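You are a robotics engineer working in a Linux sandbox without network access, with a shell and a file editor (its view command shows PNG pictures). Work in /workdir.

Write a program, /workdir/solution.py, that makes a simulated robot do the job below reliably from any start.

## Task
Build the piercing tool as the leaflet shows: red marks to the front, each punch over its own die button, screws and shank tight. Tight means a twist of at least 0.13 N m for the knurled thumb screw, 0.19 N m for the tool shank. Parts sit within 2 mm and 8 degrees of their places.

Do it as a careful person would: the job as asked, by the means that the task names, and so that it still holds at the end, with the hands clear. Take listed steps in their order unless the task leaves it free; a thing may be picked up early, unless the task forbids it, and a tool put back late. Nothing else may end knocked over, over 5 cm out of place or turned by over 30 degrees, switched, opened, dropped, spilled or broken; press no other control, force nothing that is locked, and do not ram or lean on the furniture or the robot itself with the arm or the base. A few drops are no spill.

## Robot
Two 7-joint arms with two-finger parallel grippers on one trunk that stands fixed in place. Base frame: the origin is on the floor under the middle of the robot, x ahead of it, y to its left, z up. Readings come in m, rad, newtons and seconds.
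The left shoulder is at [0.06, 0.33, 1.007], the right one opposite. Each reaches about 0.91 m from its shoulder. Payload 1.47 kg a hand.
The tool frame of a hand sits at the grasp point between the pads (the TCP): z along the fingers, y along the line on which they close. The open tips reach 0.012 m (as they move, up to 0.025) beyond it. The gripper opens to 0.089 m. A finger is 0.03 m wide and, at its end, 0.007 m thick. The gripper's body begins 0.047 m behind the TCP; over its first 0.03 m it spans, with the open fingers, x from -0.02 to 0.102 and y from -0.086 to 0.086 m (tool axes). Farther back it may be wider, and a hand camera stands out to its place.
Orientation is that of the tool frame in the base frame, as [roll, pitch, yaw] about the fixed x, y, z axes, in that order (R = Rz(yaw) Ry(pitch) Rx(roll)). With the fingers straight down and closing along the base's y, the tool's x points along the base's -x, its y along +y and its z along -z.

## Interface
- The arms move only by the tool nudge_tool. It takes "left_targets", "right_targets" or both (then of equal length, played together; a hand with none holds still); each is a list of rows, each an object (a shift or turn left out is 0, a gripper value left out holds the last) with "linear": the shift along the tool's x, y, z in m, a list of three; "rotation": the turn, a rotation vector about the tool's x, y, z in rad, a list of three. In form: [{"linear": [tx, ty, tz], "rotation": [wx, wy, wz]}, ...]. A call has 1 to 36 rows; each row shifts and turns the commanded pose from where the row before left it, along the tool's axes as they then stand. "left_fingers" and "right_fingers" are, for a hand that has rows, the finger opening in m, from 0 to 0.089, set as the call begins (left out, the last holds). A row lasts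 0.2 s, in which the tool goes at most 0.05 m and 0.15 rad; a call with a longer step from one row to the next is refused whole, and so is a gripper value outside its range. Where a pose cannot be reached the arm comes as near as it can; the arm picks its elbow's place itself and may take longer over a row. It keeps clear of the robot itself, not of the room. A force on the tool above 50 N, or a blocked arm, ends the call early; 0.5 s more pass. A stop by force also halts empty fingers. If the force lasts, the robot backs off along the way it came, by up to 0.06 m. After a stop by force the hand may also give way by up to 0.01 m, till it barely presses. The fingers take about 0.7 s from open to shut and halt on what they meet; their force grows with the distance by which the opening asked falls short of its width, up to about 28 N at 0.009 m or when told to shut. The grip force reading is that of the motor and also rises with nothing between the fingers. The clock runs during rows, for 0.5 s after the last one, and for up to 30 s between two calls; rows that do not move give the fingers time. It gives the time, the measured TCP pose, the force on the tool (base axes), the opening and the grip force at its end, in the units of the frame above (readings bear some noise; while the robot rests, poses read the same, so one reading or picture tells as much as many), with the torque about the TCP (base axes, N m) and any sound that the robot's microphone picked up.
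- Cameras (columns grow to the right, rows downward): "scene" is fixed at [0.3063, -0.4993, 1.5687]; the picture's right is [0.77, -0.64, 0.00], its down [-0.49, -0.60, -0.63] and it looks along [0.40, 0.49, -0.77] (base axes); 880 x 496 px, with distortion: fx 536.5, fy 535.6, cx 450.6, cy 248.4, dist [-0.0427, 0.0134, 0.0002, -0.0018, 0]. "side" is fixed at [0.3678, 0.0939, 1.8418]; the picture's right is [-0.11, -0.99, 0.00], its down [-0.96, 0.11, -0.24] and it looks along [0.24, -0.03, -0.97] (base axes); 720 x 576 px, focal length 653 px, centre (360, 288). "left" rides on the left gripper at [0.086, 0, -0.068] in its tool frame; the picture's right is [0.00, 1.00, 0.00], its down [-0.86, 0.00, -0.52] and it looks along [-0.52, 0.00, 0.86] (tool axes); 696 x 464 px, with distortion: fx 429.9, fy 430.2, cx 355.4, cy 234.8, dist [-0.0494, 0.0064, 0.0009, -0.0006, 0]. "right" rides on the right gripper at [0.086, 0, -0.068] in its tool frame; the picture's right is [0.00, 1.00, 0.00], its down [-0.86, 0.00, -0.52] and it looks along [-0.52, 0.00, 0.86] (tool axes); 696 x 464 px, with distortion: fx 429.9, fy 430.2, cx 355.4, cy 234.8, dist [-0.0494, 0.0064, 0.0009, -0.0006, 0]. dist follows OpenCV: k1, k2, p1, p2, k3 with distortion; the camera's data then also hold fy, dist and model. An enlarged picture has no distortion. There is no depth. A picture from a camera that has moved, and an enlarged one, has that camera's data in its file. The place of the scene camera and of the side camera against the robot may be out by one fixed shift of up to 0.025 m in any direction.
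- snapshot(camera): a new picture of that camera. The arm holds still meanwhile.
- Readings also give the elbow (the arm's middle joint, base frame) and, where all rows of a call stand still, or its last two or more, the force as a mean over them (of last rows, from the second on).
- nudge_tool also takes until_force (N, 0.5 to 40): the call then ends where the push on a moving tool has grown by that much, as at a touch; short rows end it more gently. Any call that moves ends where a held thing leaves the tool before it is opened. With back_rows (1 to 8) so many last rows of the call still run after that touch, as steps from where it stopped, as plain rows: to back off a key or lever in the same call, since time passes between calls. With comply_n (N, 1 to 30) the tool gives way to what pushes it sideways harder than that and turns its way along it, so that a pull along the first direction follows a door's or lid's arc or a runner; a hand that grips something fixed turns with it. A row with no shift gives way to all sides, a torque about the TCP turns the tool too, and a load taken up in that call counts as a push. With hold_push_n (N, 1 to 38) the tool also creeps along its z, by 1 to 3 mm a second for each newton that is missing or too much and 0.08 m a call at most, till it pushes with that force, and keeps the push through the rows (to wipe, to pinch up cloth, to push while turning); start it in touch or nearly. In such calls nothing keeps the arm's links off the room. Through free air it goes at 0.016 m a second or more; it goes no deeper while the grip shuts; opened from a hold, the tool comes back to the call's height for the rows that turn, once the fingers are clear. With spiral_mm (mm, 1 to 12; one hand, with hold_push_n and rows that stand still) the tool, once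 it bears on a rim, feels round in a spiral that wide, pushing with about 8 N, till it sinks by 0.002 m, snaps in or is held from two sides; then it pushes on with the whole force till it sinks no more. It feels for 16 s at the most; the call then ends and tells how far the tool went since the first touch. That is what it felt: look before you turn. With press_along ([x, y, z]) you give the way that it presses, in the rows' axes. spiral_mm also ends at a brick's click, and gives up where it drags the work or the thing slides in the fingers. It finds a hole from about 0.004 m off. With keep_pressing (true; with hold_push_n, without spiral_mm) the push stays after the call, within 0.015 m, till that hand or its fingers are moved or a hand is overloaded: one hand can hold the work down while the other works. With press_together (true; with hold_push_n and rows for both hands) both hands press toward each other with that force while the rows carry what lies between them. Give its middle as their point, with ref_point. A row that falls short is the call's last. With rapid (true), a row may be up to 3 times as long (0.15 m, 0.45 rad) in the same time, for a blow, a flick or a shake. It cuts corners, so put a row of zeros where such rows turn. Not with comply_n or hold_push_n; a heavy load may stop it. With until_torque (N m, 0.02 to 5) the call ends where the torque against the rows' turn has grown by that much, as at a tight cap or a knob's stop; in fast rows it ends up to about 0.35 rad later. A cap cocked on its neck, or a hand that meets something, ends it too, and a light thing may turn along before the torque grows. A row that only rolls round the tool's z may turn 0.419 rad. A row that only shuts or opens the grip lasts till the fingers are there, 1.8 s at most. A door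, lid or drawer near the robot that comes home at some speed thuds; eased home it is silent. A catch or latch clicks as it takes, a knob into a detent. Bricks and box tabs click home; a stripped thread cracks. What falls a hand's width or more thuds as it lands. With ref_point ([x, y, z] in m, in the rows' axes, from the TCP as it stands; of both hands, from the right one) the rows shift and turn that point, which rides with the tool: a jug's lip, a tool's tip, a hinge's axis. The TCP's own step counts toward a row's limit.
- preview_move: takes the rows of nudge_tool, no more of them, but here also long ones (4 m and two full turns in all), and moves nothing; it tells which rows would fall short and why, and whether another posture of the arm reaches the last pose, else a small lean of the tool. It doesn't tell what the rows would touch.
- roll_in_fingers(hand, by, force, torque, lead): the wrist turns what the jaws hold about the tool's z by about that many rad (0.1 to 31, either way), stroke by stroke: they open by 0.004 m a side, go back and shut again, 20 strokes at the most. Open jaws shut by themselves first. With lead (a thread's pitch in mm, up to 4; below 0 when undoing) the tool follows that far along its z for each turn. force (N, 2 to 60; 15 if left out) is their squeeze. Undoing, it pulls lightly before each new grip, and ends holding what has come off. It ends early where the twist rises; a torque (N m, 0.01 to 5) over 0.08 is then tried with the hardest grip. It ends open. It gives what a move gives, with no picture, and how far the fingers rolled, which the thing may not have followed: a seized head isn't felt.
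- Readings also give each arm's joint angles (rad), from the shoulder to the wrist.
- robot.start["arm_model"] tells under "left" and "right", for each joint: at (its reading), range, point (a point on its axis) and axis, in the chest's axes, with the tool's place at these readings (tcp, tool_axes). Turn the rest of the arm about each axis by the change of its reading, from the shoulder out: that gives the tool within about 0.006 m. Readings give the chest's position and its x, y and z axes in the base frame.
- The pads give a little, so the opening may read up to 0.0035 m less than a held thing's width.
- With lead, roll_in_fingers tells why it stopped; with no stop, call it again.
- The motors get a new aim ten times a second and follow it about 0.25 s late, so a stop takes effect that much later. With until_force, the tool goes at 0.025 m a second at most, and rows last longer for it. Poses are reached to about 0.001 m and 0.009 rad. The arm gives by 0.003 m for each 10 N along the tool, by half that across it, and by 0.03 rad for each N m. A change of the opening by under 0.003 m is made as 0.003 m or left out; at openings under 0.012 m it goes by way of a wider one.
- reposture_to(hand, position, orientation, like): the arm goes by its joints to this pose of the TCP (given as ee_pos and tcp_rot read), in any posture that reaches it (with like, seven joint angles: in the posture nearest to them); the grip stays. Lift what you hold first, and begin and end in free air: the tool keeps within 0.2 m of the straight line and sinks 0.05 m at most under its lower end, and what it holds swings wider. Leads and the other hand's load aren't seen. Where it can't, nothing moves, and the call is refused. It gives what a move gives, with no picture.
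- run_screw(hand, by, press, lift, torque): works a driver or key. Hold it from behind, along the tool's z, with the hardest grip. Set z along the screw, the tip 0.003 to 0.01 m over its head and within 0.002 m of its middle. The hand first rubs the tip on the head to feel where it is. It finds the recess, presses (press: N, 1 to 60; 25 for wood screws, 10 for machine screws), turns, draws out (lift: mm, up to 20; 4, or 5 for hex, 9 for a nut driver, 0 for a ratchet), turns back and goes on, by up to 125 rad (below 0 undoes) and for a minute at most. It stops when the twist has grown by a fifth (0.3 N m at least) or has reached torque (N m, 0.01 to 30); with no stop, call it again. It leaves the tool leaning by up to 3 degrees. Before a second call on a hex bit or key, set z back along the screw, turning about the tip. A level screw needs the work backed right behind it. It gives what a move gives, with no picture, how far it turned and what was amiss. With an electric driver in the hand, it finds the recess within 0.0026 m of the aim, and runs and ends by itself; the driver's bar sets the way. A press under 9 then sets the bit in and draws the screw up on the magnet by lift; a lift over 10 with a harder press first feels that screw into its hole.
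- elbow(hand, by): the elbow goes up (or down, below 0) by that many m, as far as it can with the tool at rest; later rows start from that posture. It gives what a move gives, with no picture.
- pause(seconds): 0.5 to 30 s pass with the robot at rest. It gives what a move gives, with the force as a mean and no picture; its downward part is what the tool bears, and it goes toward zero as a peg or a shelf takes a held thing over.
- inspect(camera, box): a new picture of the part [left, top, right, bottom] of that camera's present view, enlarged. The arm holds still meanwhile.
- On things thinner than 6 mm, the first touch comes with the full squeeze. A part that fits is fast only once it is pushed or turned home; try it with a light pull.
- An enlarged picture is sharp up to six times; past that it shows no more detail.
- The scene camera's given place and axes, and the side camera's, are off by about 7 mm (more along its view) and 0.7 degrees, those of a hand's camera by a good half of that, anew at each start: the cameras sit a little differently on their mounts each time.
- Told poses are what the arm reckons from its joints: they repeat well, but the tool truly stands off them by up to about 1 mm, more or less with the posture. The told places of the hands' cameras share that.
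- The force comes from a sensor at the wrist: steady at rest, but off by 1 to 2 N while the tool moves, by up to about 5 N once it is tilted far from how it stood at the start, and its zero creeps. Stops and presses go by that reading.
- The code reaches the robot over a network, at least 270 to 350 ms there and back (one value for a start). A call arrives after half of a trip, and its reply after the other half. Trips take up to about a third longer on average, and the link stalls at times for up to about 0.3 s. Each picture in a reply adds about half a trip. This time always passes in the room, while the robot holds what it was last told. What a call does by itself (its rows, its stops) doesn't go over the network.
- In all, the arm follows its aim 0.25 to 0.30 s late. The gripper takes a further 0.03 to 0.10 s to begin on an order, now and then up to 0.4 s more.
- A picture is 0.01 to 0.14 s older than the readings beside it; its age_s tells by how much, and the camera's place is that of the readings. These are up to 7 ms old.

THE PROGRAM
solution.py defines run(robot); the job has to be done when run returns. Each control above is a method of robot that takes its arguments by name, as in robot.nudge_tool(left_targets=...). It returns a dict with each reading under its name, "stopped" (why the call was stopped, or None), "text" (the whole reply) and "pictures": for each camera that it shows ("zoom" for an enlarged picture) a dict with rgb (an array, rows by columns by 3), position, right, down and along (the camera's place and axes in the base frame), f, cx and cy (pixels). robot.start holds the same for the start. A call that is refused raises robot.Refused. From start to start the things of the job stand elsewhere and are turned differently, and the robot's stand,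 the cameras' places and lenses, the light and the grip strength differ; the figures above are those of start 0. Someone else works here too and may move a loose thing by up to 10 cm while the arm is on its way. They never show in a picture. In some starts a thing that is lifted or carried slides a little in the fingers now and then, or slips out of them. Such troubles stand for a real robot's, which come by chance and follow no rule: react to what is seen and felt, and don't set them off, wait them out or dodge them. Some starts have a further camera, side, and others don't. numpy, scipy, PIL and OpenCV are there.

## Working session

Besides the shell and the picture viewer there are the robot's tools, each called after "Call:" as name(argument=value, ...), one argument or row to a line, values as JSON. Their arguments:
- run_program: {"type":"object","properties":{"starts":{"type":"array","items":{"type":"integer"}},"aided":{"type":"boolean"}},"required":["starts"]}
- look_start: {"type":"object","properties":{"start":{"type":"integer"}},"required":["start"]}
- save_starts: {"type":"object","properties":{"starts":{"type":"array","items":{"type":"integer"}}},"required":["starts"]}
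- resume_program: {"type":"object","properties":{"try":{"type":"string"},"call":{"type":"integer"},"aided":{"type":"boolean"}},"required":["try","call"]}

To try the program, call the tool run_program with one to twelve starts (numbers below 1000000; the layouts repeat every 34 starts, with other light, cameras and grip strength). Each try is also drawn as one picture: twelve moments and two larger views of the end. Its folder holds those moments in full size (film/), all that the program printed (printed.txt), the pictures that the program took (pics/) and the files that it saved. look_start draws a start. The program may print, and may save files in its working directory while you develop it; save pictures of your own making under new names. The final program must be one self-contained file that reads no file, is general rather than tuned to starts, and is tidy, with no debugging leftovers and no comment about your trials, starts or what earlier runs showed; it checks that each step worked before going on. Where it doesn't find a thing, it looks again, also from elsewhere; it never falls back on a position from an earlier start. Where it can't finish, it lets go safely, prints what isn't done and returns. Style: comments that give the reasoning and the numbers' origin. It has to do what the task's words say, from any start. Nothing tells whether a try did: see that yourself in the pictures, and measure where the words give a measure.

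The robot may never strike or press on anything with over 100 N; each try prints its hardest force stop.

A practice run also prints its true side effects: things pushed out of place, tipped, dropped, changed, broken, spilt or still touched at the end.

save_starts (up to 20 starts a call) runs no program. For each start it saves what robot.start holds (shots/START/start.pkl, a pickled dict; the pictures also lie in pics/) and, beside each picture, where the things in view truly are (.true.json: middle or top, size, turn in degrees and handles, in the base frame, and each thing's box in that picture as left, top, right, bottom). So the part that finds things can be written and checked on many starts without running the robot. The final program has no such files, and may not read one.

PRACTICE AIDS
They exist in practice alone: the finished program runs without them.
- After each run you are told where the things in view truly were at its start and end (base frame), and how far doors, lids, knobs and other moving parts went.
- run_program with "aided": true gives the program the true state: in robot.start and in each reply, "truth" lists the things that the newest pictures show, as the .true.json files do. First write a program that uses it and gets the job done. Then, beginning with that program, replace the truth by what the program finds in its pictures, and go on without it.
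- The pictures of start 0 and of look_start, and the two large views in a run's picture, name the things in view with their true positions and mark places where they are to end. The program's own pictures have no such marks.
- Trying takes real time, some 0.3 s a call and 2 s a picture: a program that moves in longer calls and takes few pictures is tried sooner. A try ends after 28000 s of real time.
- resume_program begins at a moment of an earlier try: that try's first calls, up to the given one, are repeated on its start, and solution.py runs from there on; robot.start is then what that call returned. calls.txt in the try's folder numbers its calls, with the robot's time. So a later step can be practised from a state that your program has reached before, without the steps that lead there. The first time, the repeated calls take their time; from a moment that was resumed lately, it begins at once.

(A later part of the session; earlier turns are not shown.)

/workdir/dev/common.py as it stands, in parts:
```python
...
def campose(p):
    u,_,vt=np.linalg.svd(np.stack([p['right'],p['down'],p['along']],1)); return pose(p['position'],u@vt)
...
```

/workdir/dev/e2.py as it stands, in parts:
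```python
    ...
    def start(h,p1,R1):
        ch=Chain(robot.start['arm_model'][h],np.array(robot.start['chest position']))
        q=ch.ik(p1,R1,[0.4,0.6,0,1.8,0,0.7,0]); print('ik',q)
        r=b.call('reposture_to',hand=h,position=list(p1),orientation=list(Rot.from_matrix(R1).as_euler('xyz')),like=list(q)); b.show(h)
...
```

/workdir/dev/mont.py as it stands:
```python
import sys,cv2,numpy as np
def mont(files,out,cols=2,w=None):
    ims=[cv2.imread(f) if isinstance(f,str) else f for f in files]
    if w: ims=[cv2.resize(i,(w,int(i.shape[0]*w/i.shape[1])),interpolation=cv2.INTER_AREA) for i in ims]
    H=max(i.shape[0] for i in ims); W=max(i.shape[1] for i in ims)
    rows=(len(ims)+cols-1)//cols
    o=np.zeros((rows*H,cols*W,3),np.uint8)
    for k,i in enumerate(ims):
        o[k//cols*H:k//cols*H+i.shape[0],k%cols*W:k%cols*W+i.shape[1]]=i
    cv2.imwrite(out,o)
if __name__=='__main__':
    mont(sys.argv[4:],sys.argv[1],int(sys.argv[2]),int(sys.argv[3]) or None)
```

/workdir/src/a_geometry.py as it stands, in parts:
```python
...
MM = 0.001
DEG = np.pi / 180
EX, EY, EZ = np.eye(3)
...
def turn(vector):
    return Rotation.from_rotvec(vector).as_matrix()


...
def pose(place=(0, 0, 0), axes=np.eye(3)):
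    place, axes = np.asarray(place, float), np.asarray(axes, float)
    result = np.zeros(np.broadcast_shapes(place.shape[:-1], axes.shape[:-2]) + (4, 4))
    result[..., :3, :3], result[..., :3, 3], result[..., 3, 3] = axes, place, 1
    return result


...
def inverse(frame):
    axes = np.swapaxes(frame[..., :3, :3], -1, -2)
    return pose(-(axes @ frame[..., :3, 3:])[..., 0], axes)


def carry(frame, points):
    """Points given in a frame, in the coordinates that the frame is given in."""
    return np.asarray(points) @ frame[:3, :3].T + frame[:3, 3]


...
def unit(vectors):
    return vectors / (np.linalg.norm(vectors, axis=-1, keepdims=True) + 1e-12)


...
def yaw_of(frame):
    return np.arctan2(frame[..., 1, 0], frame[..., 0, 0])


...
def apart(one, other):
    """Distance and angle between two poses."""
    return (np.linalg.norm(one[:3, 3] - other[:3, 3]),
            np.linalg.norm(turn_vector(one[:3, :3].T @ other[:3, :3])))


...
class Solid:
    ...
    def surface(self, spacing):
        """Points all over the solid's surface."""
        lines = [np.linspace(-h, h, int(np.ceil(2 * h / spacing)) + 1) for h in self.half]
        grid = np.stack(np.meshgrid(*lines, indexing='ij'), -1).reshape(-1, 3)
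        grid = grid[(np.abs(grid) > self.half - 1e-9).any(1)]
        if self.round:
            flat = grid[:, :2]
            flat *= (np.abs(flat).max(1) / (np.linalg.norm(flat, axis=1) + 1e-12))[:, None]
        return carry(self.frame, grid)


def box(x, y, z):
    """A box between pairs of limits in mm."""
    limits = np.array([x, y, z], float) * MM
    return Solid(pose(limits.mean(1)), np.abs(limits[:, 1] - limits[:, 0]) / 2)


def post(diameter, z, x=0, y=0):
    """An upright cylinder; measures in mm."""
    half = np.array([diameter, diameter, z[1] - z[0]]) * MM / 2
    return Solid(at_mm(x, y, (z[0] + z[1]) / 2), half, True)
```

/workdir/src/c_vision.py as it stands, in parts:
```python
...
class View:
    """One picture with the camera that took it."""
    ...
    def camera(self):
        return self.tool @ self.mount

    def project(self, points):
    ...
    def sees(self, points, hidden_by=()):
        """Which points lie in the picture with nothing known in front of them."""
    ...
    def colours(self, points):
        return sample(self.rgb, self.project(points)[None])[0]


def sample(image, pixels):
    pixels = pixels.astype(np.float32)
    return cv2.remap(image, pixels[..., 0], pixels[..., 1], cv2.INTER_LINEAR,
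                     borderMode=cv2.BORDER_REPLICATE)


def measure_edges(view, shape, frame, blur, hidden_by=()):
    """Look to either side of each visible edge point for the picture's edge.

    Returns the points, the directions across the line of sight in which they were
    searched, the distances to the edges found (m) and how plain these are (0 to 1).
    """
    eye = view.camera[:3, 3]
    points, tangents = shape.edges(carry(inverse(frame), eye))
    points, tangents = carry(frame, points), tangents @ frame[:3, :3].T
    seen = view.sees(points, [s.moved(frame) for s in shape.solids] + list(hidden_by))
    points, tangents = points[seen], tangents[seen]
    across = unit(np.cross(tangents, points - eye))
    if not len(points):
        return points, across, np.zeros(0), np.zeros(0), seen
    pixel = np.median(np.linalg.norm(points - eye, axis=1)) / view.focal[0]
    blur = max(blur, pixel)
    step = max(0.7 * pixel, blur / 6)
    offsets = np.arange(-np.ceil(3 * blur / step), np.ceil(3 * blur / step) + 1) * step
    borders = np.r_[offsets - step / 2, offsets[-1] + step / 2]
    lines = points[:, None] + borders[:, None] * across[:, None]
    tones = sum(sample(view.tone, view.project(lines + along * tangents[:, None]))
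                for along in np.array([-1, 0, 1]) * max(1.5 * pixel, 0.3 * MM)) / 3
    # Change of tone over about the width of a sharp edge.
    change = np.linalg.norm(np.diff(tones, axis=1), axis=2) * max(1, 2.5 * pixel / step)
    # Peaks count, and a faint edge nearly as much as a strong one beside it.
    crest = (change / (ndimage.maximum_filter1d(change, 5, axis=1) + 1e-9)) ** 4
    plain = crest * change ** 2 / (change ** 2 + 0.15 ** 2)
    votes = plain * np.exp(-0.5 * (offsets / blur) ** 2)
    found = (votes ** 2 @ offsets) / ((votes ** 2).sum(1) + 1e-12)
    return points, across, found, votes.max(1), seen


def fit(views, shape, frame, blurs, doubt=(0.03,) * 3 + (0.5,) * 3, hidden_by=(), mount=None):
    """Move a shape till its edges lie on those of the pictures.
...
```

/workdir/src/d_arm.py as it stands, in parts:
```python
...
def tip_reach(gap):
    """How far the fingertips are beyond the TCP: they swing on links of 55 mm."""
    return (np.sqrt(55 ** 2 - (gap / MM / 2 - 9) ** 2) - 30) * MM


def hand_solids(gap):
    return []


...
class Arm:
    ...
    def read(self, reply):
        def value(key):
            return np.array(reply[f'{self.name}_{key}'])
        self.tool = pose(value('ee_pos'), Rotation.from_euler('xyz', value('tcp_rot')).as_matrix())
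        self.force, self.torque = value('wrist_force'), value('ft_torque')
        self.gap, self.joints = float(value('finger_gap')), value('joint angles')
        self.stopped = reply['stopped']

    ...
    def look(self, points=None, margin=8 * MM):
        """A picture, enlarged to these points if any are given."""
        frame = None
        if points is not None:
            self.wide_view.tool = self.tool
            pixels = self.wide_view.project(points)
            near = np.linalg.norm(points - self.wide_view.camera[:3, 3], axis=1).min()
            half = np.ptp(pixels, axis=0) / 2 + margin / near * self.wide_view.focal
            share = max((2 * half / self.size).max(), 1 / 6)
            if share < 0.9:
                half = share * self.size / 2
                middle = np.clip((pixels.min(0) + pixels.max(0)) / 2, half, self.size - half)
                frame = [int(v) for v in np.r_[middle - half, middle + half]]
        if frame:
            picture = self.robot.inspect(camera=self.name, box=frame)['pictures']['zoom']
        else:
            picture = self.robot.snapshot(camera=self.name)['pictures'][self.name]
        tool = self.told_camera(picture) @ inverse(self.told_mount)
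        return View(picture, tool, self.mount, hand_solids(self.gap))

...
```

View /workdir/v/a.png

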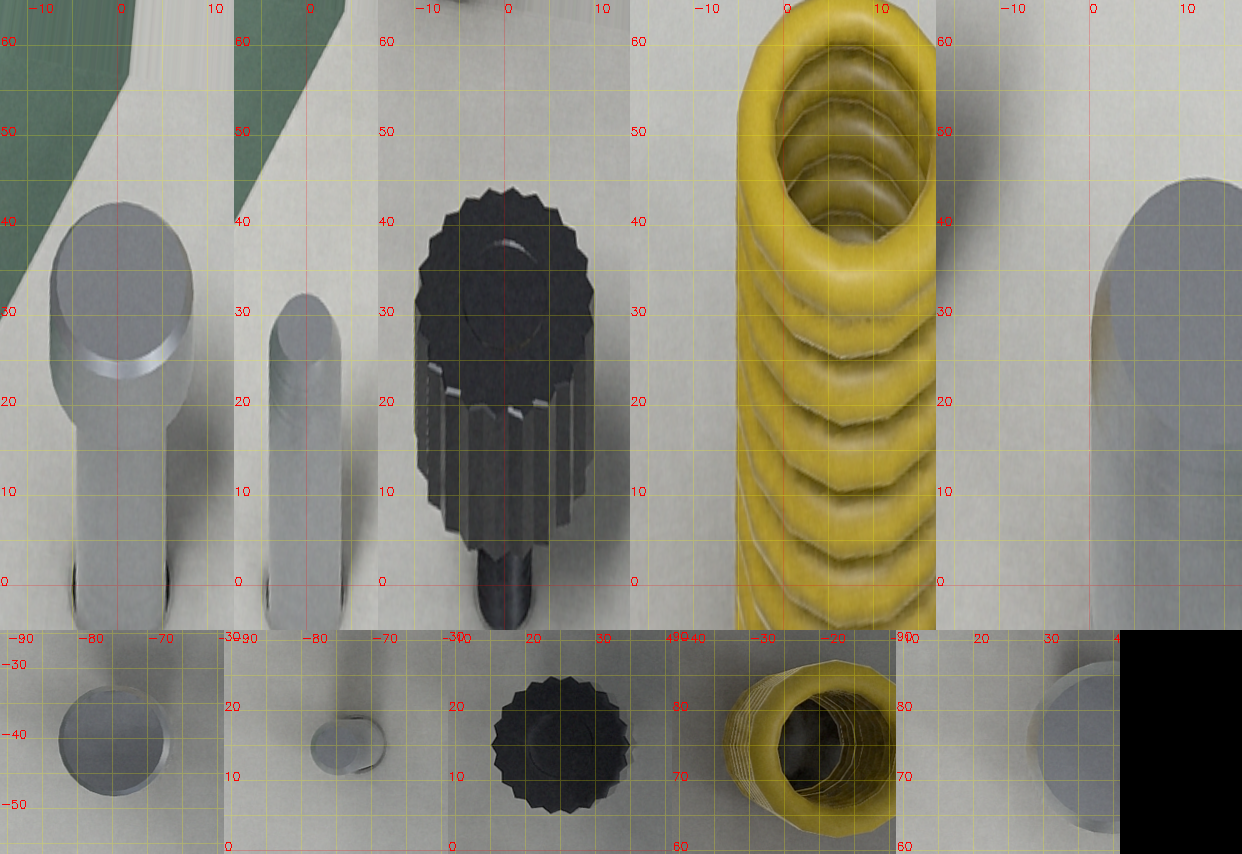

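View /workdir/v/b.png

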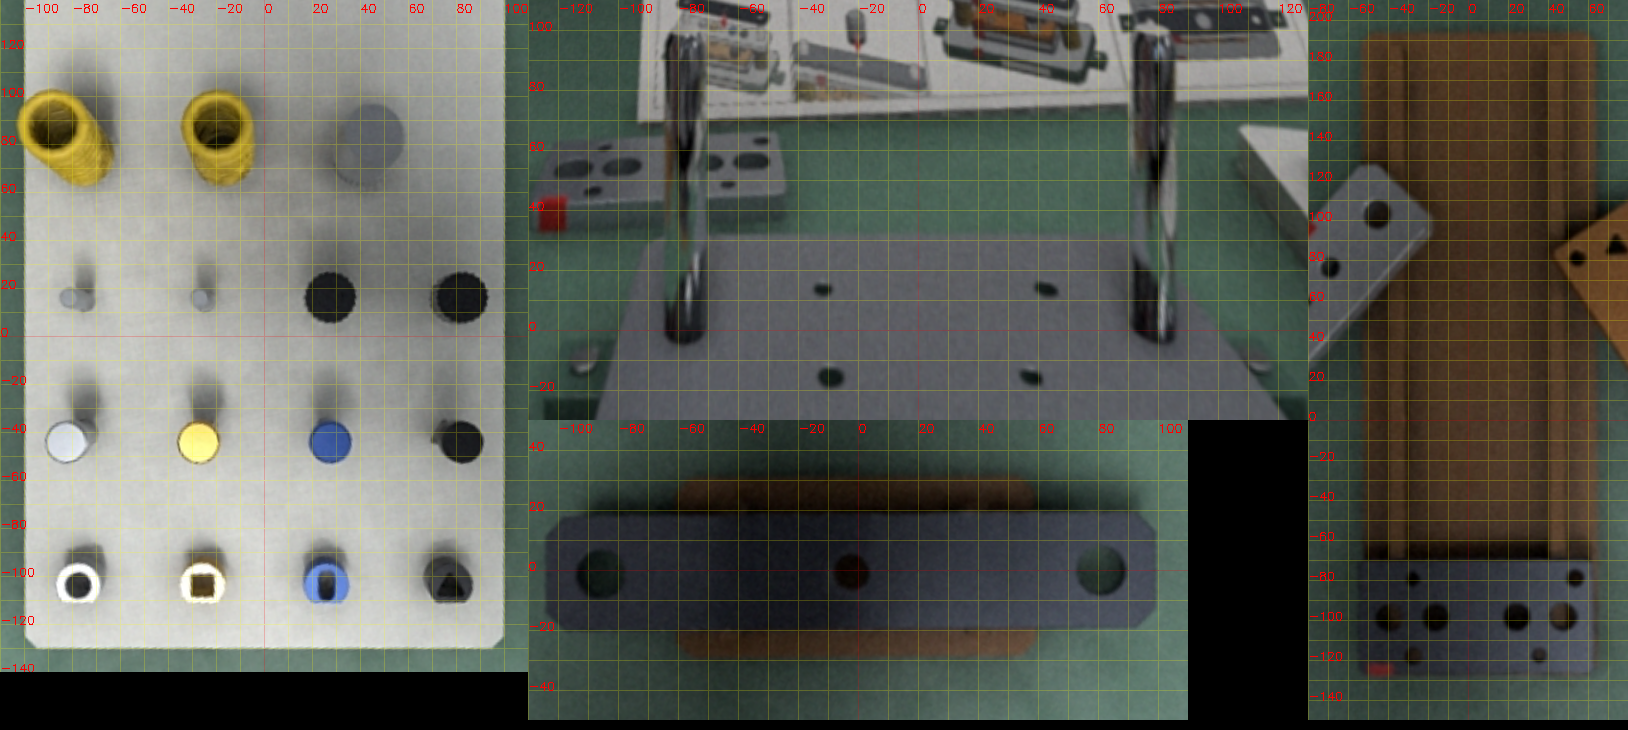

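```bash
cd /workdir/src; cat > b_parts.py <<'EOF'


# ---------------------------------------------------------------- the parts
# Measures are in mm, taken from enlarged pictures of the parts. In the frame of
# a part x runs to the right and y to the rear as the leaflet shows it; the
# origin is the middle of its underside (of the top face for the base and the tray).

def circle(diameter, x=0, y=0):
    angles = np.linspace(0, 2 * np.pi, 48, endpoint=False)
    return np.stack([np.cos(angles), np.sin(angles)], 1) * diameter / 2 + [x, y]


def chamfered(length, width, chamfer, x=0):
    a, b, c = length / 2, width / 2, chamfer
    half = np.array([[a, c - b], [a, b - c], [a - c, b], [c - a, b]])
    return np.vstack([half, -half]) + [x, 0]


def flatted(diameter, flat, x=0):
    """A circle with a flat at its front, as the die buttons and their seats have."""
    points = circle(diameter, x)
    points[:, 1] = np.maximum(points[:, 1], -flat)
    return points


def profile(kind, play, x=0):
    """The cutting profile of a punch, widened all round by play."""
    corners, radius = {'round': ([[0, 0]], 5), 'oblong': ([[0, 3], [0, -3]], 3),
                       'square': ([[4, 4], [-4, 4], [-4, -4], [4, -4]], 0.5),
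                       'triangular': ([[0, 4.3], [-4.2, -3.2], [4.2, -3.2]], 0.8)}[kind]
    points = (np.array(corners)[:, None] + circle(2 * (radius + play))).reshape(-1, 2)
    return cv2.convexHull(points.astype(np.float32))[:, 0] + np.array([x, 0.0])


class Shape:
    """What a thing looks like and the room that it takes.

    loops: (outline, height) of edges seen from above. walls: (outline, low, high) of
    upright walls, which show their two sides and the near half of their lower edge.
    mark: the middle of the red mark.
    """

    def __init__(self, solids, loops, walls=(), mark=None):
        self.solids, self.walls = solids, walls
        self.mark = None if mark is None else np.array(mark) * MM
        points, tangents, index = [], [], []
        for number, (corners, z) in enumerate(list(loops) + [wall[:2] for wall in walls]):
            closed = np.vstack([corners, corners[:1]])
            run = np.r_[0, np.cumsum(np.linalg.norm(np.diff(closed, axis=0), axis=1))]
            # Long outlines are sampled more thinly, so that the holes keep their say.
            count = int(np.clip(run[-1] / 1.5, 24, 130))
            where = (np.arange(count) + 0.5) * run[-1] / count
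            on = [np.stack([np.interp(where + ahead, run, closed[:, 0]),
                            np.interp(where + ahead, run, closed[:, 1]), 0 * where + z], 1)
                  for ahead in (0, -0.3, 0.3)]
            points.append(on[0] * MM)
            tangents.append(unit(on[2] - on[1]))
            index.append(np.full(count, number))
        self.points, self.tangents, self.loop = map(np.concatenate, (points, tangents, index))
        self.under = self.loop >= len(loops)
        self.hull = np.vstack([solid.surface(np.inf) for solid in solids])
        self.middle = (self.hull.min(0) + self.hull.max(0)) / 2

    def edges(self, eye):
        """Points, directions and loop numbers of the edges that are turned to the eye."""
        facing = (np.cross(self.tangents, EZ) * (eye - self.points)).sum(1) > 0
        keep = ~self.under | facing | (eye[2] < self.points[:, 2])
        points, tangents, loops = [self.points[keep]], [self.tangents[keep]], [self.loop[keep]]
        for number, (corners, low, high) in enumerate(self.walls):
            sight = (corners - eye[:2] / MM) @ [1, 1j]
            angles = np.angle(sight / sight.mean())
            if np.ptp(angles) < 2:
                heights = np.arange(low + 0.7, high, 1.4)
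                for corner in corners[[angles.argmin(), angles.argmax()]]:
                    points.append((np.r_[corner, 0] + heights[:, None] * EZ) * MM)
                    tangents.append(np.tile(EZ, (len(heights), 1)))
                    loops.append(np.full(len(heights), -1 - number))
        return np.vstack(points), np.vstack(tangents), np.concatenate(loops)


STATIONS = {'round': -43, 'square': -20, 'oblong': 20, 'triangular': 43}
DOWEL_HOLES = [(-31, -19), (49, 19)]
SCREW_HOLES = [(-31, 19), (31, -19)]
PILLARS = [-78, 78]
PILLAR_HEIGHT = 98
BASE_HEIGHT = 22
TRAY_HEIGHT = 24


def plate(length, width, height, chamfer, holes, marked=True, solids=(), loops=()):
    faces = [(outline, height) for outline in [chamfered(length, width, chamfer)] + holes]
    body = box((-length / 2, length / 2), (-width / 2, width / 2), (0, height))
    return Shape([body, *solids], faces + list(loops),
                 mark=(-47, 2.5 - width / 2, height) if marked else None)


def fixing_holes(dowel=8.7, screw=7):
    return [circle(dowel, *at) for at in DOWEL_HOLES] + [circle(screw, *at) for at in SCREW_HOLES]


def stand(length, width, rail_x, rail_length):
    """A board with two rails, on which plates wait."""
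    rails = [box((x - 4, x + 4), (-rail_length / 2, rail_length / 2), (6, 18)) for x in (-rail_x, rail_x)]
    return Shape([box((-length / 2, length / 2), (-width / 2, width / 2), (0, 6))] + rails,
                 [(chamfered(length, width, 4), 6)]
                 + [(chamfered(8, rail_length, 0.1, x), 18) for x in (-rail_x, rail_x)])


BASE = Shape(
    [box((-100, 100), (-50, 50), (-BASE_HEIGHT, 0)), box((-122, 122), (-12, 12), (-BASE_HEIGHT, -6))]
    + [post(14, (0, PILLAR_HEIGHT), x) for x in PILLARS],
    [(outline, 0) for outline in [chamfered(200, 100, 8)] + fixing_holes(8.2, 6.7)], mark=(-47, -47.5, 0))
PACKING = plate(116, 56, 6, 2, fixing_holes(8.8, 7.1) + [circle(13.5, x) for x in STATIONS.values()])
DIE = plate(116, 56, 13, 2, fixing_holes() + [flatted(18.7, 7.3, x) for x in STATIONS.values()])
STRIPPER = plate(116, 56, 12, 2, fixing_holes() + [profile(k, 0.75, x) for k, x in STATIONS.items()])
HOLDER = plate(190, 46, 12, 6,
               [circle(14.5, x) for x in PILLARS] + [profile(k, 0.3, x) for k, x in STATIONS.items()],
               solids=[post(10, (12, 34))], loops=[(circle(9), 34)])
BACKING = plate(190, 36, 8, 6, [circle(15.3, x) for x in PILLARS] + [circle(11.4)], marked=False)
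RACK = stand(116, 336, 39, 326)
STAND = stand(120, 60, 41, 46)

DOWEL = Shape([post(8, (0, 44.5)), post(5.6, (44.5, 47))], [(circle(5.6), 47), (circle(8), 44.5)],
              [(circle(8), 2.5, 44.5)])
SCREW = Shape([post(19.3, (34, 50)), post(6, (0, 34))], [(circle(19.3), 50)],
              [(circle(19.3), 34, 50), (circle(6), 0.5, 34)])
SPRING = Shape([post(25.6, (0, 56))], [(circle(25.6), 53.5), (circle(16), 53.5)], [(circle(25.6), 2.5, 53.5)])
SHANK = Shape([post(25, (0, 31)), post(21, (31, 34))], [(circle(21), 34), (circle(25), 31)],
              [(circle(25), 0, 31)])
BUTTONS = {kind: Shape([post(14, (0, 13)), post(17.4, (0, 13), y=0.3)],
                       [(flatted(17.8, 6.9), 13), (profile(kind, 0.5), 13)], [(flatted(18, 7), 0, 13)])
           for kind in STATIONS}
PUNCHES = {kind: Shape([post(16, (45, 51)), post(14, (51, 52)), post(6, (0, 45))],
                       [(circle(14), 52), (circle(16), 51)],
                       [(circle(16), 45, 51), (profile(kind, 0), 1, 45)])
           for kind in STATIONS}

# Where the small parts wait on the tray; the long ones stand 18 mm deep in holes.
COLUMNS = [-75, -25, 25, 75]
TRAY_PLACES = {
    **{f'{kind} die button': (x, -115, 0) for kind, x in zip(STATIONS, COLUMNS)},
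    **{f'{kind} punch': (x, -55.5, -18) for kind, x in zip(STATIONS, COLUMNS)},
    'left dowel pin': (-75, 0, -18), 'right dowel pin': (-25, 0, -18),
    'left thumb screw': (25, 0, -18), 'right thumb screw': (75, 0, -18),
    'left die spring': (-75, 60, 0), 'right die spring': (-19, 60, 0), 'tool shank': (37, 60, 0)}
TRAY = Shape([box((-100, 100), (-145, 145), (-TRAY_HEIGHT, 0))], [(chamfered(200, 290, 5), 0)])
EOF
python3 - <<'EOF'
import re
s=open('a_geometry.py').read()
s=s.replace("""        lines = [np.linspace(-h, h, int(np.ceil(2 * h / spacing)) + 1) for h in self.half]
""","""        least = 3 if self.round else 2
        lines = [np.linspace(-h, h, max(least, int(np.ceil(2 * h / spacing)) + 1)) for h in self.half]
""")
open('a_geometry.py','w').write(s)
s=open('c_vision.py').read()
s=s.replace("points, tangents = shape.edges(carry(inverse(frame), eye))","points, tangents, loops = shape.edges(carry(inverse(frame), eye))")
s=s.replace("np.zeros(0), np.zeros(0), seen","np.zeros(0), np.zeros(0), loops[seen]").replace("votes.max(1), seen","votes.max(1), loops[seen]")
s=s.replace("searched, the distances to the edges found (m) and how plain these are (0 to 1).","searched, the distances to the edges found (m), how plain these are (0 to 1) and\n    the loops that the points belong to.")
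s+='''

def likeness(view, shape, frame, hidden_by=(), blur=0.6 * MM):
    """How well the picture bears out a shape at a pose, from 0 to 1.

    Every loop counts alike, since the plates differ only in some of their holes, and
    a marked plate must show red at its mark.
    """
    points, _, _, plain, loops = measure_edges(view, shape, frame, blur, hidden_by)
    if len(points) < 0.3 * (~shape.under).sum():
        return 0.0
    numbers, counts = np.unique(loops, return_counts=True)
    score = np.average([plain[loops == number].mean() for number in numbers], weights=np.minimum(counts, 16))
    if shape.mark is not None:
        mark = carry(frame, shape.mark + np.outer([-3, 0, 3], EX) * MM)
        if view.sees(mark, hidden_by).all() and np.median(redness(view.colours(mark))) < 0.3:
            score *= 0.6
    return score


def redness(rgb):
    """Near 1 on the red marks; brass and brown board have more green than blue and stay near 0."""
    red, green, blue = np.moveaxis(np.log(rgb + 10), -1, 0)
    return np.clip((red - green - 1.2 * np.abs(green - blue) - 0.2) / 0.3, 0, 1)


class Plan:
    """A picture redrawn as a map of the level plane at some height."""
    CELL = 2 * MM

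    def __init__(self, view, height, reach=0.45):
        eye, along = view.camera[:3, 3], view.camera[:3, 2]
        middle = eye + along * (height - eye[2]) / along[2]
        self.corner, self.height = middle[:2] - reach, height
        steps = (np.arange(int(2 * reach / self.CELL) * 2) - 0.5) * self.CELL / 2
        x, y = np.meshgrid(self.corner[0] + steps, self.corner[1] + steps)
        points = np.stack([x, y, 0 * x + height], -1)
        pixels = view.project(points)
        # Edges are taken at twice the map's grain, with their direction as a doubled angle.
        tone = sample(view.tone, pixels)
        slope = cv2.Sobel(tone, -1, 1, 0) / 4 + 1j * cv2.Sobel(tone, -1, 0, 1) / 4
        edge = (slope ** 2).sum(2)
        edge = edge / (np.abs(edge) + 0.15 ** 2)
        self.points = (points[::2, ::2] + points[1::2, 1::2]) / 2
        self.seen = view.sees(self.points.reshape(-1, 3)).reshape(self.points.shape[:2])
        self.rgb = sample(view.rgb, view.project(self.points))
        edge = cv2.resize(np.dstack([edge.real, edge.imag]).astype(np.float32), None, fx=0.5, fy=0.5,
                          interpolation=cv2.INTER_AREA)
        red = cv2.dilate(redness(self.rgb), np.ones((3, 3)))
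        self.layers = cv2.GaussianBlur(np.dstack([edge, red]) * self.seen[..., None], (0, 0), 0.7)

    def matches(self, shape, yaws, count=5):
        """The likeliest level poses of a shape whose main outline lies in this plane."""
        points, tangents = shape.points[~shape.under], shape.tangents[~shape.under]
        half = int(np.linalg.norm(points[:, :2], axis=1).max() / self.CELL) + 2
        rows, columns = np.where(self.seen)
        layers = self.layers[rows.min():rows.max(), columns.min():columns.max()]
        layers = cv2.copyMakeBorder(layers, half, half, half, half, cv2.BORDER_CONSTANT)
        found = []
        for yaw in yaws:
            spin = np.exp(1j * yaw)
            cells = points[:, :2] @ [1, 1j] * spin / self.CELL + half * (1 + 1j)
            edge = -(tangents[:, :2] @ [1, 1j] * spin) ** 2 / len(points)
            pattern = np.zeros((2 * half + 1, 2 * half + 1, 3), np.float32)
            np.add.at(pattern, (np.rint(cells.imag).astype(int), np.rint(cells.real).astype(int)),
                      np.stack([edge.real, edge.imag, 0 * edge.real], 1))
            if shape.mark is not None:
                cell = shape.mark[:2] @ [1, 1j] * spin / self.CELL + half * (1 + 1j)
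                pattern[round(cell.imag), round(cell.real), 2] = 0.15
            scores = cv2.matchTemplate(layers, pattern, cv2.TM_CCORR)
            for _ in range(3):
                _, score, _, cell = cv2.minMaxLoc(scores)
                cv2.circle(scores, cell, 8, -1, -1)
                found.append((score, self.points[rows.min() + cell[1], columns.min() + cell[0]], yaw))
        best = []
        for _, place, yaw in sorted(found, key=lambda match: -match[0]):
            frame = pose(place - points[0, 2] * EZ, turn(yaw * EZ))
            if all(np.any(np.greater(apart(frame, other), (10 * MM, 20 * DEG))) for other in best):
                best.append(frame)
            if len(best) == count:
                break
        return best
'''
open('c_vision.py','w').write(s)
s=open('d_arm.py').read()
s=s.replace('''def hand_solids(gap):
    return []
''','''def finger_solids(gap):
    """The fingers and their links in the tool's frame, as the other hand's camera shows them."""
    inner, tip = gap / MM / 2, tip_reach(gap) / MM
    elbow = 59 + 0.38 * (gap / MM - 18) - inner
    pieces = [(16, (0, 7), (-42, 0)), (10, (7, 14), (-42, -4)), (9, (14, 20), (-45, -22)),
              (15, (2, 18), (-65, -37)), (8, (14, 32), (-68, -42)), (8, (30, elbow), (-90, -56))]
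    return [box((-x, x), side * np.add(y, inner), np.add(z, tip)) for x, y, z in pieces for side in (-1, 1)]


# The gripper's body, its plug, the camera and the wrist.
HAND_BODY = [box((-23, 31), (-53, 53), (-75, -44)), box((-38, 38), (-53, 53), (-150, -75)),
             box((-50, -30), (-15, 15), (-118, -81)), box((68, 103), (-15, 15), (-110, -48)),
             post(100, (-290, -150))]
''').replace("hand_solids(self.gap)","finger_solids(self.gap)")
open('d_arm.py','w').write(s)
EOF
cd ../dev; cat > m4.py <<'EOF'
from common import *
for st in range(17):
    d=pickle.load(open(f'/workdir/shots/{st}/start.pkl','rb'))
    res=[]
    for cam in ('left','side'):
        p=d['pictures'][cam]; v=View(p,campose(p),np.eye(4))
        t=time.time(); P=Plan(v,0.762,0.6); ms=P.matches(BASE,np.arange(-100,-79,4)*DEG,3)
        best=max((fit([v],BASE,m,[3,3,2,2,1.5,1.5],[.02,.02,.0005,.001,.001,.1]) for m in ms),key=lambda r:r[1])
        res+=[best[0][:2,3],round(yaw_of(best[0])/DEG,1),round(best[1],2)]
    print(st,*res,round(time.time()-t,1))
EOF
python3 m4.py
```

```text
0 [0.711 0.037] -89.5 0.78 [0.701 0.037] -90.8 0.83 0.7
1 [0.711 0.029] -90.0 0.81 [0.702 0.025] -90.0 0.85 0.7
2 [0.713 0.028] -89.5 0.73 [0.726 0.032] -90.2 0.86 0.7
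3 [0.717 0.034] -90.1 0.6 [0.731 0.021] -88.6 0.73 0.7
4 [0.706 0.135] -90.4 0.79 [0.703 0.124] -89.8 0.81 0.7
5 [0.707 0.035] -89.9 0.77 [0.719 0.038] -89.4 0.79 0.7
6 [0.713 0.028] -89.9 0.81 [0.699 0.047] -90.6 0.8 0.7
7 [0.715 0.032] -90.3 0.8 [0.713 0.013] -89.0 0.76 0.7
8 [0.716 0.123] -90.7 0.71 [0.73  0.126] -89.9 0.82 0.5
9 [ 0.72  -0.027] -89.4 0.75 [ 0.709 -0.034] -89.9 0.9 0.6
10 [0.716 0.079] -88.7 0.72 [0.721 0.071] -88.9 0.75 0.7
11 [0.711 0.035] -90.3 0.79 [0.713 0.046] -90.3 0.86 0.7
12 [0.712 0.032] -90.3 0.8 [0.711 0.032] -90.5 0.85 0.7
13 [0.706 0.132] -90.5 0.73 [0.707 0.129] -88.7 0.74 0.7
14 [0.713 0.029] -90.0 0.8 [0.707 0.011] -89.9 0.86 0.7
15 [ 0.706 -0.021] -90.2 0.79 [ 0.711 -0.021] -89.7 0.72 0.7
16 [0.704 0.027] -90.4 0.82 [0.708 0.016] -90.2 0.81 0.7
```

```bash
cd /workdir; ls; ls src dev runs; cat dev/build.sh; cat src/a_geometry.py src/b_parts.py
```

```text
dev
pics
runs
shots
solution.py
src
start0
v
dev:
build.sh
common.py
e1.py
e2.py
e3.py
kin0.py
lib0.py
m1.py
m2.py
m3.py
m4.py
mont.py

runs:
002_start0
003_start0
004_start2
005_start0
006_start0
007_start0
008_start0

src:
a_geometry.py
b_parts.py
c_vision.py
d_arm.py
#!/bin/bash
# usage: build.sh [extra files]; concatenates the sources into solution.py
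cd /workdir; cat src/[a-z]_*.py "$@" > solution.py; python3 -m py_compile solution.py && rm -rf __pycache__; date
import cv2
import numpy as np
from scipy import fft, ndimage
from scipy.spatial.transform import Rotation

MM = 0.001
DEG = np.pi / 180
EX, EY, EZ = np.eye(3)


class Trouble(Exception):
    """A step did not work out as planned."""


# ---------------------------------------------------------------- geometry
# A pose is a 4 x 4 matrix; stacks of poses have leading axes.

def turn(vector):
    return Rotation.from_rotvec(vector).as_matrix()


def turn_vector(matrix):
    return Rotation.from_matrix(matrix).as_rotvec()


def pose(place=(0, 0, 0), axes=np.eye(3)):
    place, axes = np.asarray(place, float), np.asarray(axes, float)
    result = np.zeros(np.broadcast_shapes(place.shape[:-1], axes.shape[:-2]) + (4, 4))
    result[..., :3, :3], result[..., :3, 3], result[..., 3, 3] = axes, place, 1
    return result


def at_mm(x=0, y=0, z=0, yaw=0):
    return pose(np.array([x, y, z]) * MM, turn(EZ * yaw))


def inverse(frame):
    axes = np.swapaxes(frame[..., :3, :3], -1, -2)
    return pose(-(axes @ frame[..., :3, 3:])[..., 0], axes)


def carry(frame, points):
    """Points given in a frame, in the coordinates that the frame is given in."""
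    return np.asarray(points) @ frame[:3, :3].T + frame[:3, 3]


def shifted(frame, shift):
    result = frame.copy()
    result[..., :3, 3] += shift
    return result


def turned_about(frame, point, vector):
    axes = turn(vector)
    return pose(point - axes @ point, axes) @ frame


def unit(vectors):
    return vectors / (np.linalg.norm(vectors, axis=-1, keepdims=True) + 1e-12)


def wrap(angle, period=2 * np.pi):
    return (angle + period / 2) % period - period / 2


def yaw_of(frame):
    return np.arctan2(frame[..., 1, 0], frame[..., 0, 0])


def tilt_of(frame):
    return np.arccos(np.clip(frame[..., 2, 2], -1, 1))


def apart(one, other):
    """Distance and angle between two poses."""
    return (np.linalg.norm(one[:3, 3] - other[:3, 3]),
            np.linalg.norm(turn_vector(one[:3, :3].T @ other[:3, :3])))


def leaning(azimuth, lean):
    """Tool axes with the fingers down, leaning toward azimuth, the camera on that side."""
    azimuth, lean = np.broadcast_arrays(azimuth, lean)
    out = np.stack([np.cos(azimuth), np.sin(azimuth), 0 * azimuth], -1)
    cos, sin = np.cos(lean)[..., None], np.sin(lean)[..., None]
    x, z = cos * out + sin * EZ, sin * out - cos * EZ
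    return np.stack([x, np.cross(z, x), z], -1)


class Solid:
    """A box, or a cylinder about its z, for clearances and lines of sight."""

    def __init__(self, frame, half, round_=False):
        self.frame, self.half, self.round = frame, np.asarray(half, float), round_

    def moved(self, frame):
        return Solid(frame @ self.frame, self.half, self.round)

    def distance(self, points):
        local = np.abs((points - self.frame[:3, 3]) @ self.frame[:3, :3])
        if self.round:
            local = np.stack([np.hypot(local[..., 0], local[..., 1]), local[..., 2]], -1)
        over = local - (self.half[1:] if self.round else self.half)
        return np.linalg.norm(np.maximum(over, 0), axis=-1) + np.minimum(over.max(-1), 0)

    def hides(self, eye, points, grow):
        """Whether the solid, grown by that much, cuts the line from the eye to each point."""
        start = (eye - self.frame[:3, 3]) @ self.frame[:3, :3]
        ray = (points - eye) @ self.frame[:3, :3] + 1e-12
        half = self.half + grow
        one, other = (-half - start) / ray, (half - start) / ray
        enter, leave = np.minimum(one, other).max(1), np.maximum(one, other).min(1)
        if self.round:
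            square = (ray[:, :2] ** 2).sum(1)
            middle = -(ray[:, :2] @ start[:2]) / square
            spread = middle ** 2 - (start[:2] @ start[:2] - half[0] ** 2) / square
            spread = np.where(spread > 0, np.sqrt(np.abs(spread)), -np.inf)
            enter, leave = np.maximum(enter, middle - spread), np.minimum(leave, middle + spread)
        return np.maximum(enter, 0) < np.minimum(leave, 1)

    def surface(self, spacing):
        """Points all over the solid's surface."""
        least = 3 if self.round else 2
        lines = [np.linspace(-h, h, max(least, int(np.ceil(2 * h / spacing)) + 1)) for h in self.half]
        grid = np.stack(np.meshgrid(*lines, indexing='ij'), -1).reshape(-1, 3)
        grid = grid[(np.abs(grid) > self.half - 1e-9).any(1)]
        if self.round:
            flat = grid[:, :2]
            flat *= (np.abs(flat).max(1) / (np.linalg.norm(flat, axis=1) + 1e-12))[:, None]
        return carry(self.frame, grid)


def box(x, y, z):
    """A box between pairs of limits in mm."""
    limits = np.array([x, y, z], float) * MM
    return Solid(pose(limits.mean(1)), np.abs(limits[:, 1] - limits[:, 0]) / 2)


def post(diameter, z, x=0, y=0):
    """An upright cylinder; measures in mm."""
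    half = np.array([diameter, diameter, z[1] - z[0]]) * MM / 2
    return Solid(at_mm(x, y, (z[0] + z[1]) / 2), half, True)


# ---------------------------------------------------------------- the parts
# Measures are in mm, taken from enlarged pictures of the parts. In the frame of
# a part x runs to the right and y to the rear as the leaflet shows it; the
# origin is the middle of its underside (of the top face for the base and the tray).

def circle(diameter, x=0, y=0):
    angles = np.linspace(0, 2 * np.pi, 48, endpoint=False)
    return np.stack([np.cos(angles), np.sin(angles)], 1) * diameter / 2 + [x, y]


def chamfered(length, width, chamfer, x=0):
    a, b, c = length / 2, width / 2, chamfer
    half = np.array([[a, c - b], [a, b - c], [a - c, b], [c - a, b]])
    return np.vstack([half, -half]) + [x, 0]


def flatted(diameter, flat, x=0):
    """A circle with a flat at its front, as the die buttons and their seats have."""
    points = circle(diameter, x)
    points[:, 1] = np.maximum(points[:, 1], -flat)
    return points


def profile(kind, play, x=0):
    """The cutting profile of a punch, widened all round by play."""
    corners, radius = {'round': ([[0, 0]], 5), 'oblong': ([[0, 3], [0, -3]], 3),
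                       'square': ([[4, 4], [-4, 4], [-4, -4], [4, -4]], 0.5),
                       'triangular': ([[0, 4.3], [-4.2, -3.2], [4.2, -3.2]], 0.8)}[kind]
    points = (np.array(corners)[:, None] + circle(2 * (radius + play))).reshape(-1, 2)
    return cv2.convexHull(points.astype(np.float32))[:, 0] + np.array([x, 0.0])


class Shape:
    """What a thing looks like and the room that it takes.

    loops: (outline, height) of edges seen from above. walls: (outline, low, high) of
    upright walls, which show their two sides and the near half of their lower edge.
    mark: the middle of the red mark.
    """

    def __init__(self, solids, loops, walls=(), mark=None):
        self.solids, self.walls = solids, walls
        self.mark = None if mark is None else np.array(mark) * MM
        points, tangents, index = [], [], []
        for number, (corners, z) in enumerate(list(loops) + [wall[:2] for wall in walls]):
            closed = np.vstack([corners, corners[:1]])
            run = np.r_[0, np.cumsum(np.linalg.norm(np.diff(closed, axis=0), axis=1))]
            # Long outlines are sampled more thinly, so that the holes keep their say.
            count = int(np.clip(run[-1] / 1.5, 24, 130))
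            where = (np.arange(count) + 0.5) * run[-1] / count
            on = [np.stack([np.interp(where + ahead, run, closed[:, 0]),
                            np.interp(where + ahead, run, closed[:, 1]), 0 * where + z], 1)
                  for ahead in (0, -0.3, 0.3)]
            points.append(on[0] * MM)
            tangents.append(unit(on[2] - on[1]))
            index.append(np.full(count, number))
        self.points, self.tangents, self.loop = map(np.concatenate, (points, tangents, index))
        self.under = self.loop >= len(loops)
        self.hull = np.vstack([solid.surface(np.inf) for solid in solids])
        self.middle = (self.hull.min(0) + self.hull.max(0)) / 2

    def edges(self, eye):
        """Points, directions and loop numbers of the edges that are turned to the eye."""
        facing = (np.cross(self.tangents, EZ) * (eye - self.points)).sum(1) > 0
        keep = ~self.under | facing | (eye[2] < self.points[:, 2])
        points, tangents, loops = [self.points[keep]], [self.tangents[keep]], [self.loop[keep]]
        for number, (corners, low, high) in enumerate(self.walls):
            sight = (corners - eye[:2] / MM) @ [1, 1j]
            angles = np.angle(sight / sight.mean())
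            if np.ptp(angles) < 2:
                heights = np.arange(low + 0.7, high, 1.4)
                for corner in corners[[angles.argmin(), angles.argmax()]]:
                    points.append((np.r_[corner, 0] + heights[:, None] * EZ) * MM)
                    tangents.append(np.tile(EZ, (len(heights), 1)))
                    loops.append(np.full(len(heights), -1 - number))
        return np.vstack(points), np.vstack(tangents), np.concatenate(loops)


STATIONS = {'round': -43, 'square': -20, 'oblong': 20, 'triangular': 43}
DOWEL_HOLES = [(-31, -19), (49, 19)]
SCREW_HOLES = [(-31, 19), (31, -19)]
PILLARS = [-78, 78]
PILLAR_HEIGHT = 98
BASE_HEIGHT = 22
TRAY_HEIGHT = 24


def plate(length, width, height, chamfer, holes, marked=True, solids=(), loops=()):
    faces = [(outline, height) for outline in [chamfered(length, width, chamfer)] + holes]
    body = box((-length / 2, length / 2), (-width / 2, width / 2), (0, height))
    return Shape([body, *solids], faces + list(loops),
                 mark=(-47, 2.5 - width / 2, height) if marked else None)


def fixing_holes(dowel=8.7, screw=7):
    return [circle(dowel, *at) for at in DOWEL_HOLES] + [circle(screw, *at) for at in SCREW_HOLES]


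def stand(length, width, rail_x, rail_length):
    """A board with two rails, on which plates wait."""
    rails = [box((x - 4, x + 4), (-rail_length / 2, rail_length / 2), (6, 18)) for x in (-rail_x, rail_x)]
    return Shape([box((-length / 2, length / 2), (-width / 2, width / 2), (0, 6))] + rails,
                 [(chamfered(length, width, 4), 6)]
                 + [(chamfered(8, rail_length, 0.1, x), 18) for x in (-rail_x, rail_x)])


BASE = Shape(
    [box((-100, 100), (-50, 50), (-BASE_HEIGHT, 0)), box((-122, 122), (-12, 12), (-BASE_HEIGHT, -6))]
    + [post(14, (0, PILLAR_HEIGHT), x) for x in PILLARS],
    [(outline, 0) for outline in [chamfered(200, 100, 8)] + fixing_holes(8.2, 6.7)], mark=(-47, -47.5, 0))
PACKING = plate(116, 56, 6, 2, fixing_holes(8.8, 7.1) + [circle(13.5, x) for x in STATIONS.values()])
DIE = plate(116, 56, 13, 2, fixing_holes() + [flatted(18.7, 7.3, x) for x in STATIONS.values()])
STRIPPER = plate(116, 56, 12, 2, fixing_holes() + [profile(k, 0.75, x) for k, x in STATIONS.items()])
HOLDER = plate(190, 46, 12, 6,
               [circle(14.5, x) for x in PILLARS] + [profile(k, 0.3, x) for k, x in STATIONS.items()],
               solids=[post(10, (12, 34))], loops=[(circle(9), 34)])
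BACKING = plate(190, 36, 8, 6, [circle(15.3, x) for x in PILLARS] + [circle(11.4)], marked=False)
RACK = stand(116, 336, 39, 326)
STAND = stand(120, 60, 41, 46)

DOWEL = Shape([post(8, (0, 44.5)), post(5.6, (44.5, 47))], [(circle(5.6), 47), (circle(8), 44.5)],
              [(circle(8), 2.5, 44.5)])
SCREW = Shape([post(19.3, (34, 50)), post(6, (0, 34))], [(circle(19.3), 50)],
              [(circle(19.3), 34, 50), (circle(6), 0.5, 34)])
SPRING = Shape([post(25.6, (0, 56))], [(circle(25.6), 53.5), (circle(16), 53.5)], [(circle(25.6), 2.5, 53.5)])
SHANK = Shape([post(25, (0, 31)), post(21, (31, 34))], [(circle(21), 34), (circle(25), 31)],
              [(circle(25), 0, 31)])
BUTTONS = {kind: Shape([post(14, (0, 13)), post(17.4, (0, 13), y=0.3)],
                       [(flatted(17.8, 6.9), 13), (profile(kind, 0.5), 13)], [(flatted(18, 7), 0, 13)])
           for kind in STATIONS}
PUNCHES = {kind: Shape([post(16, (45, 51)), post(14, (51, 52)), post(6, (0, 45))],
                       [(circle(14), 52), (circle(16), 51)],
                       [(circle(16), 45, 51), (profile(kind, 0), 1, 45)])
           for kind in STATIONS}

# Where the small parts wait on the tray; the long ones stand 18 mm deep in holes.
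COLUMNS = [-75, -25, 25, 75]
TRAY_PLACES = {
    **{f'{kind} die button': (x, -115, 0) for kind, x in zip(STATIONS, COLUMNS)},
    **{f'{kind} punch': (x, -55.5, -18) for kind, x in zip(STATIONS, COLUMNS)},
    'left dowel pin': (-75, 0, -18), 'right dowel pin': (-25, 0, -18),
    'left thumb screw': (25, 0, -18), 'right thumb screw': (75, 0, -18),
    'left die spring': (-75, 60, 0), 'right die spring': (-19, 60, 0), 'tool shank': (37, 60, 0)}
TRAY = Shape([box((-100, 100), (-145, 145), (-TRAY_HEIGHT, 0))], [(chamfered(200, 290, 5), 0)])
```

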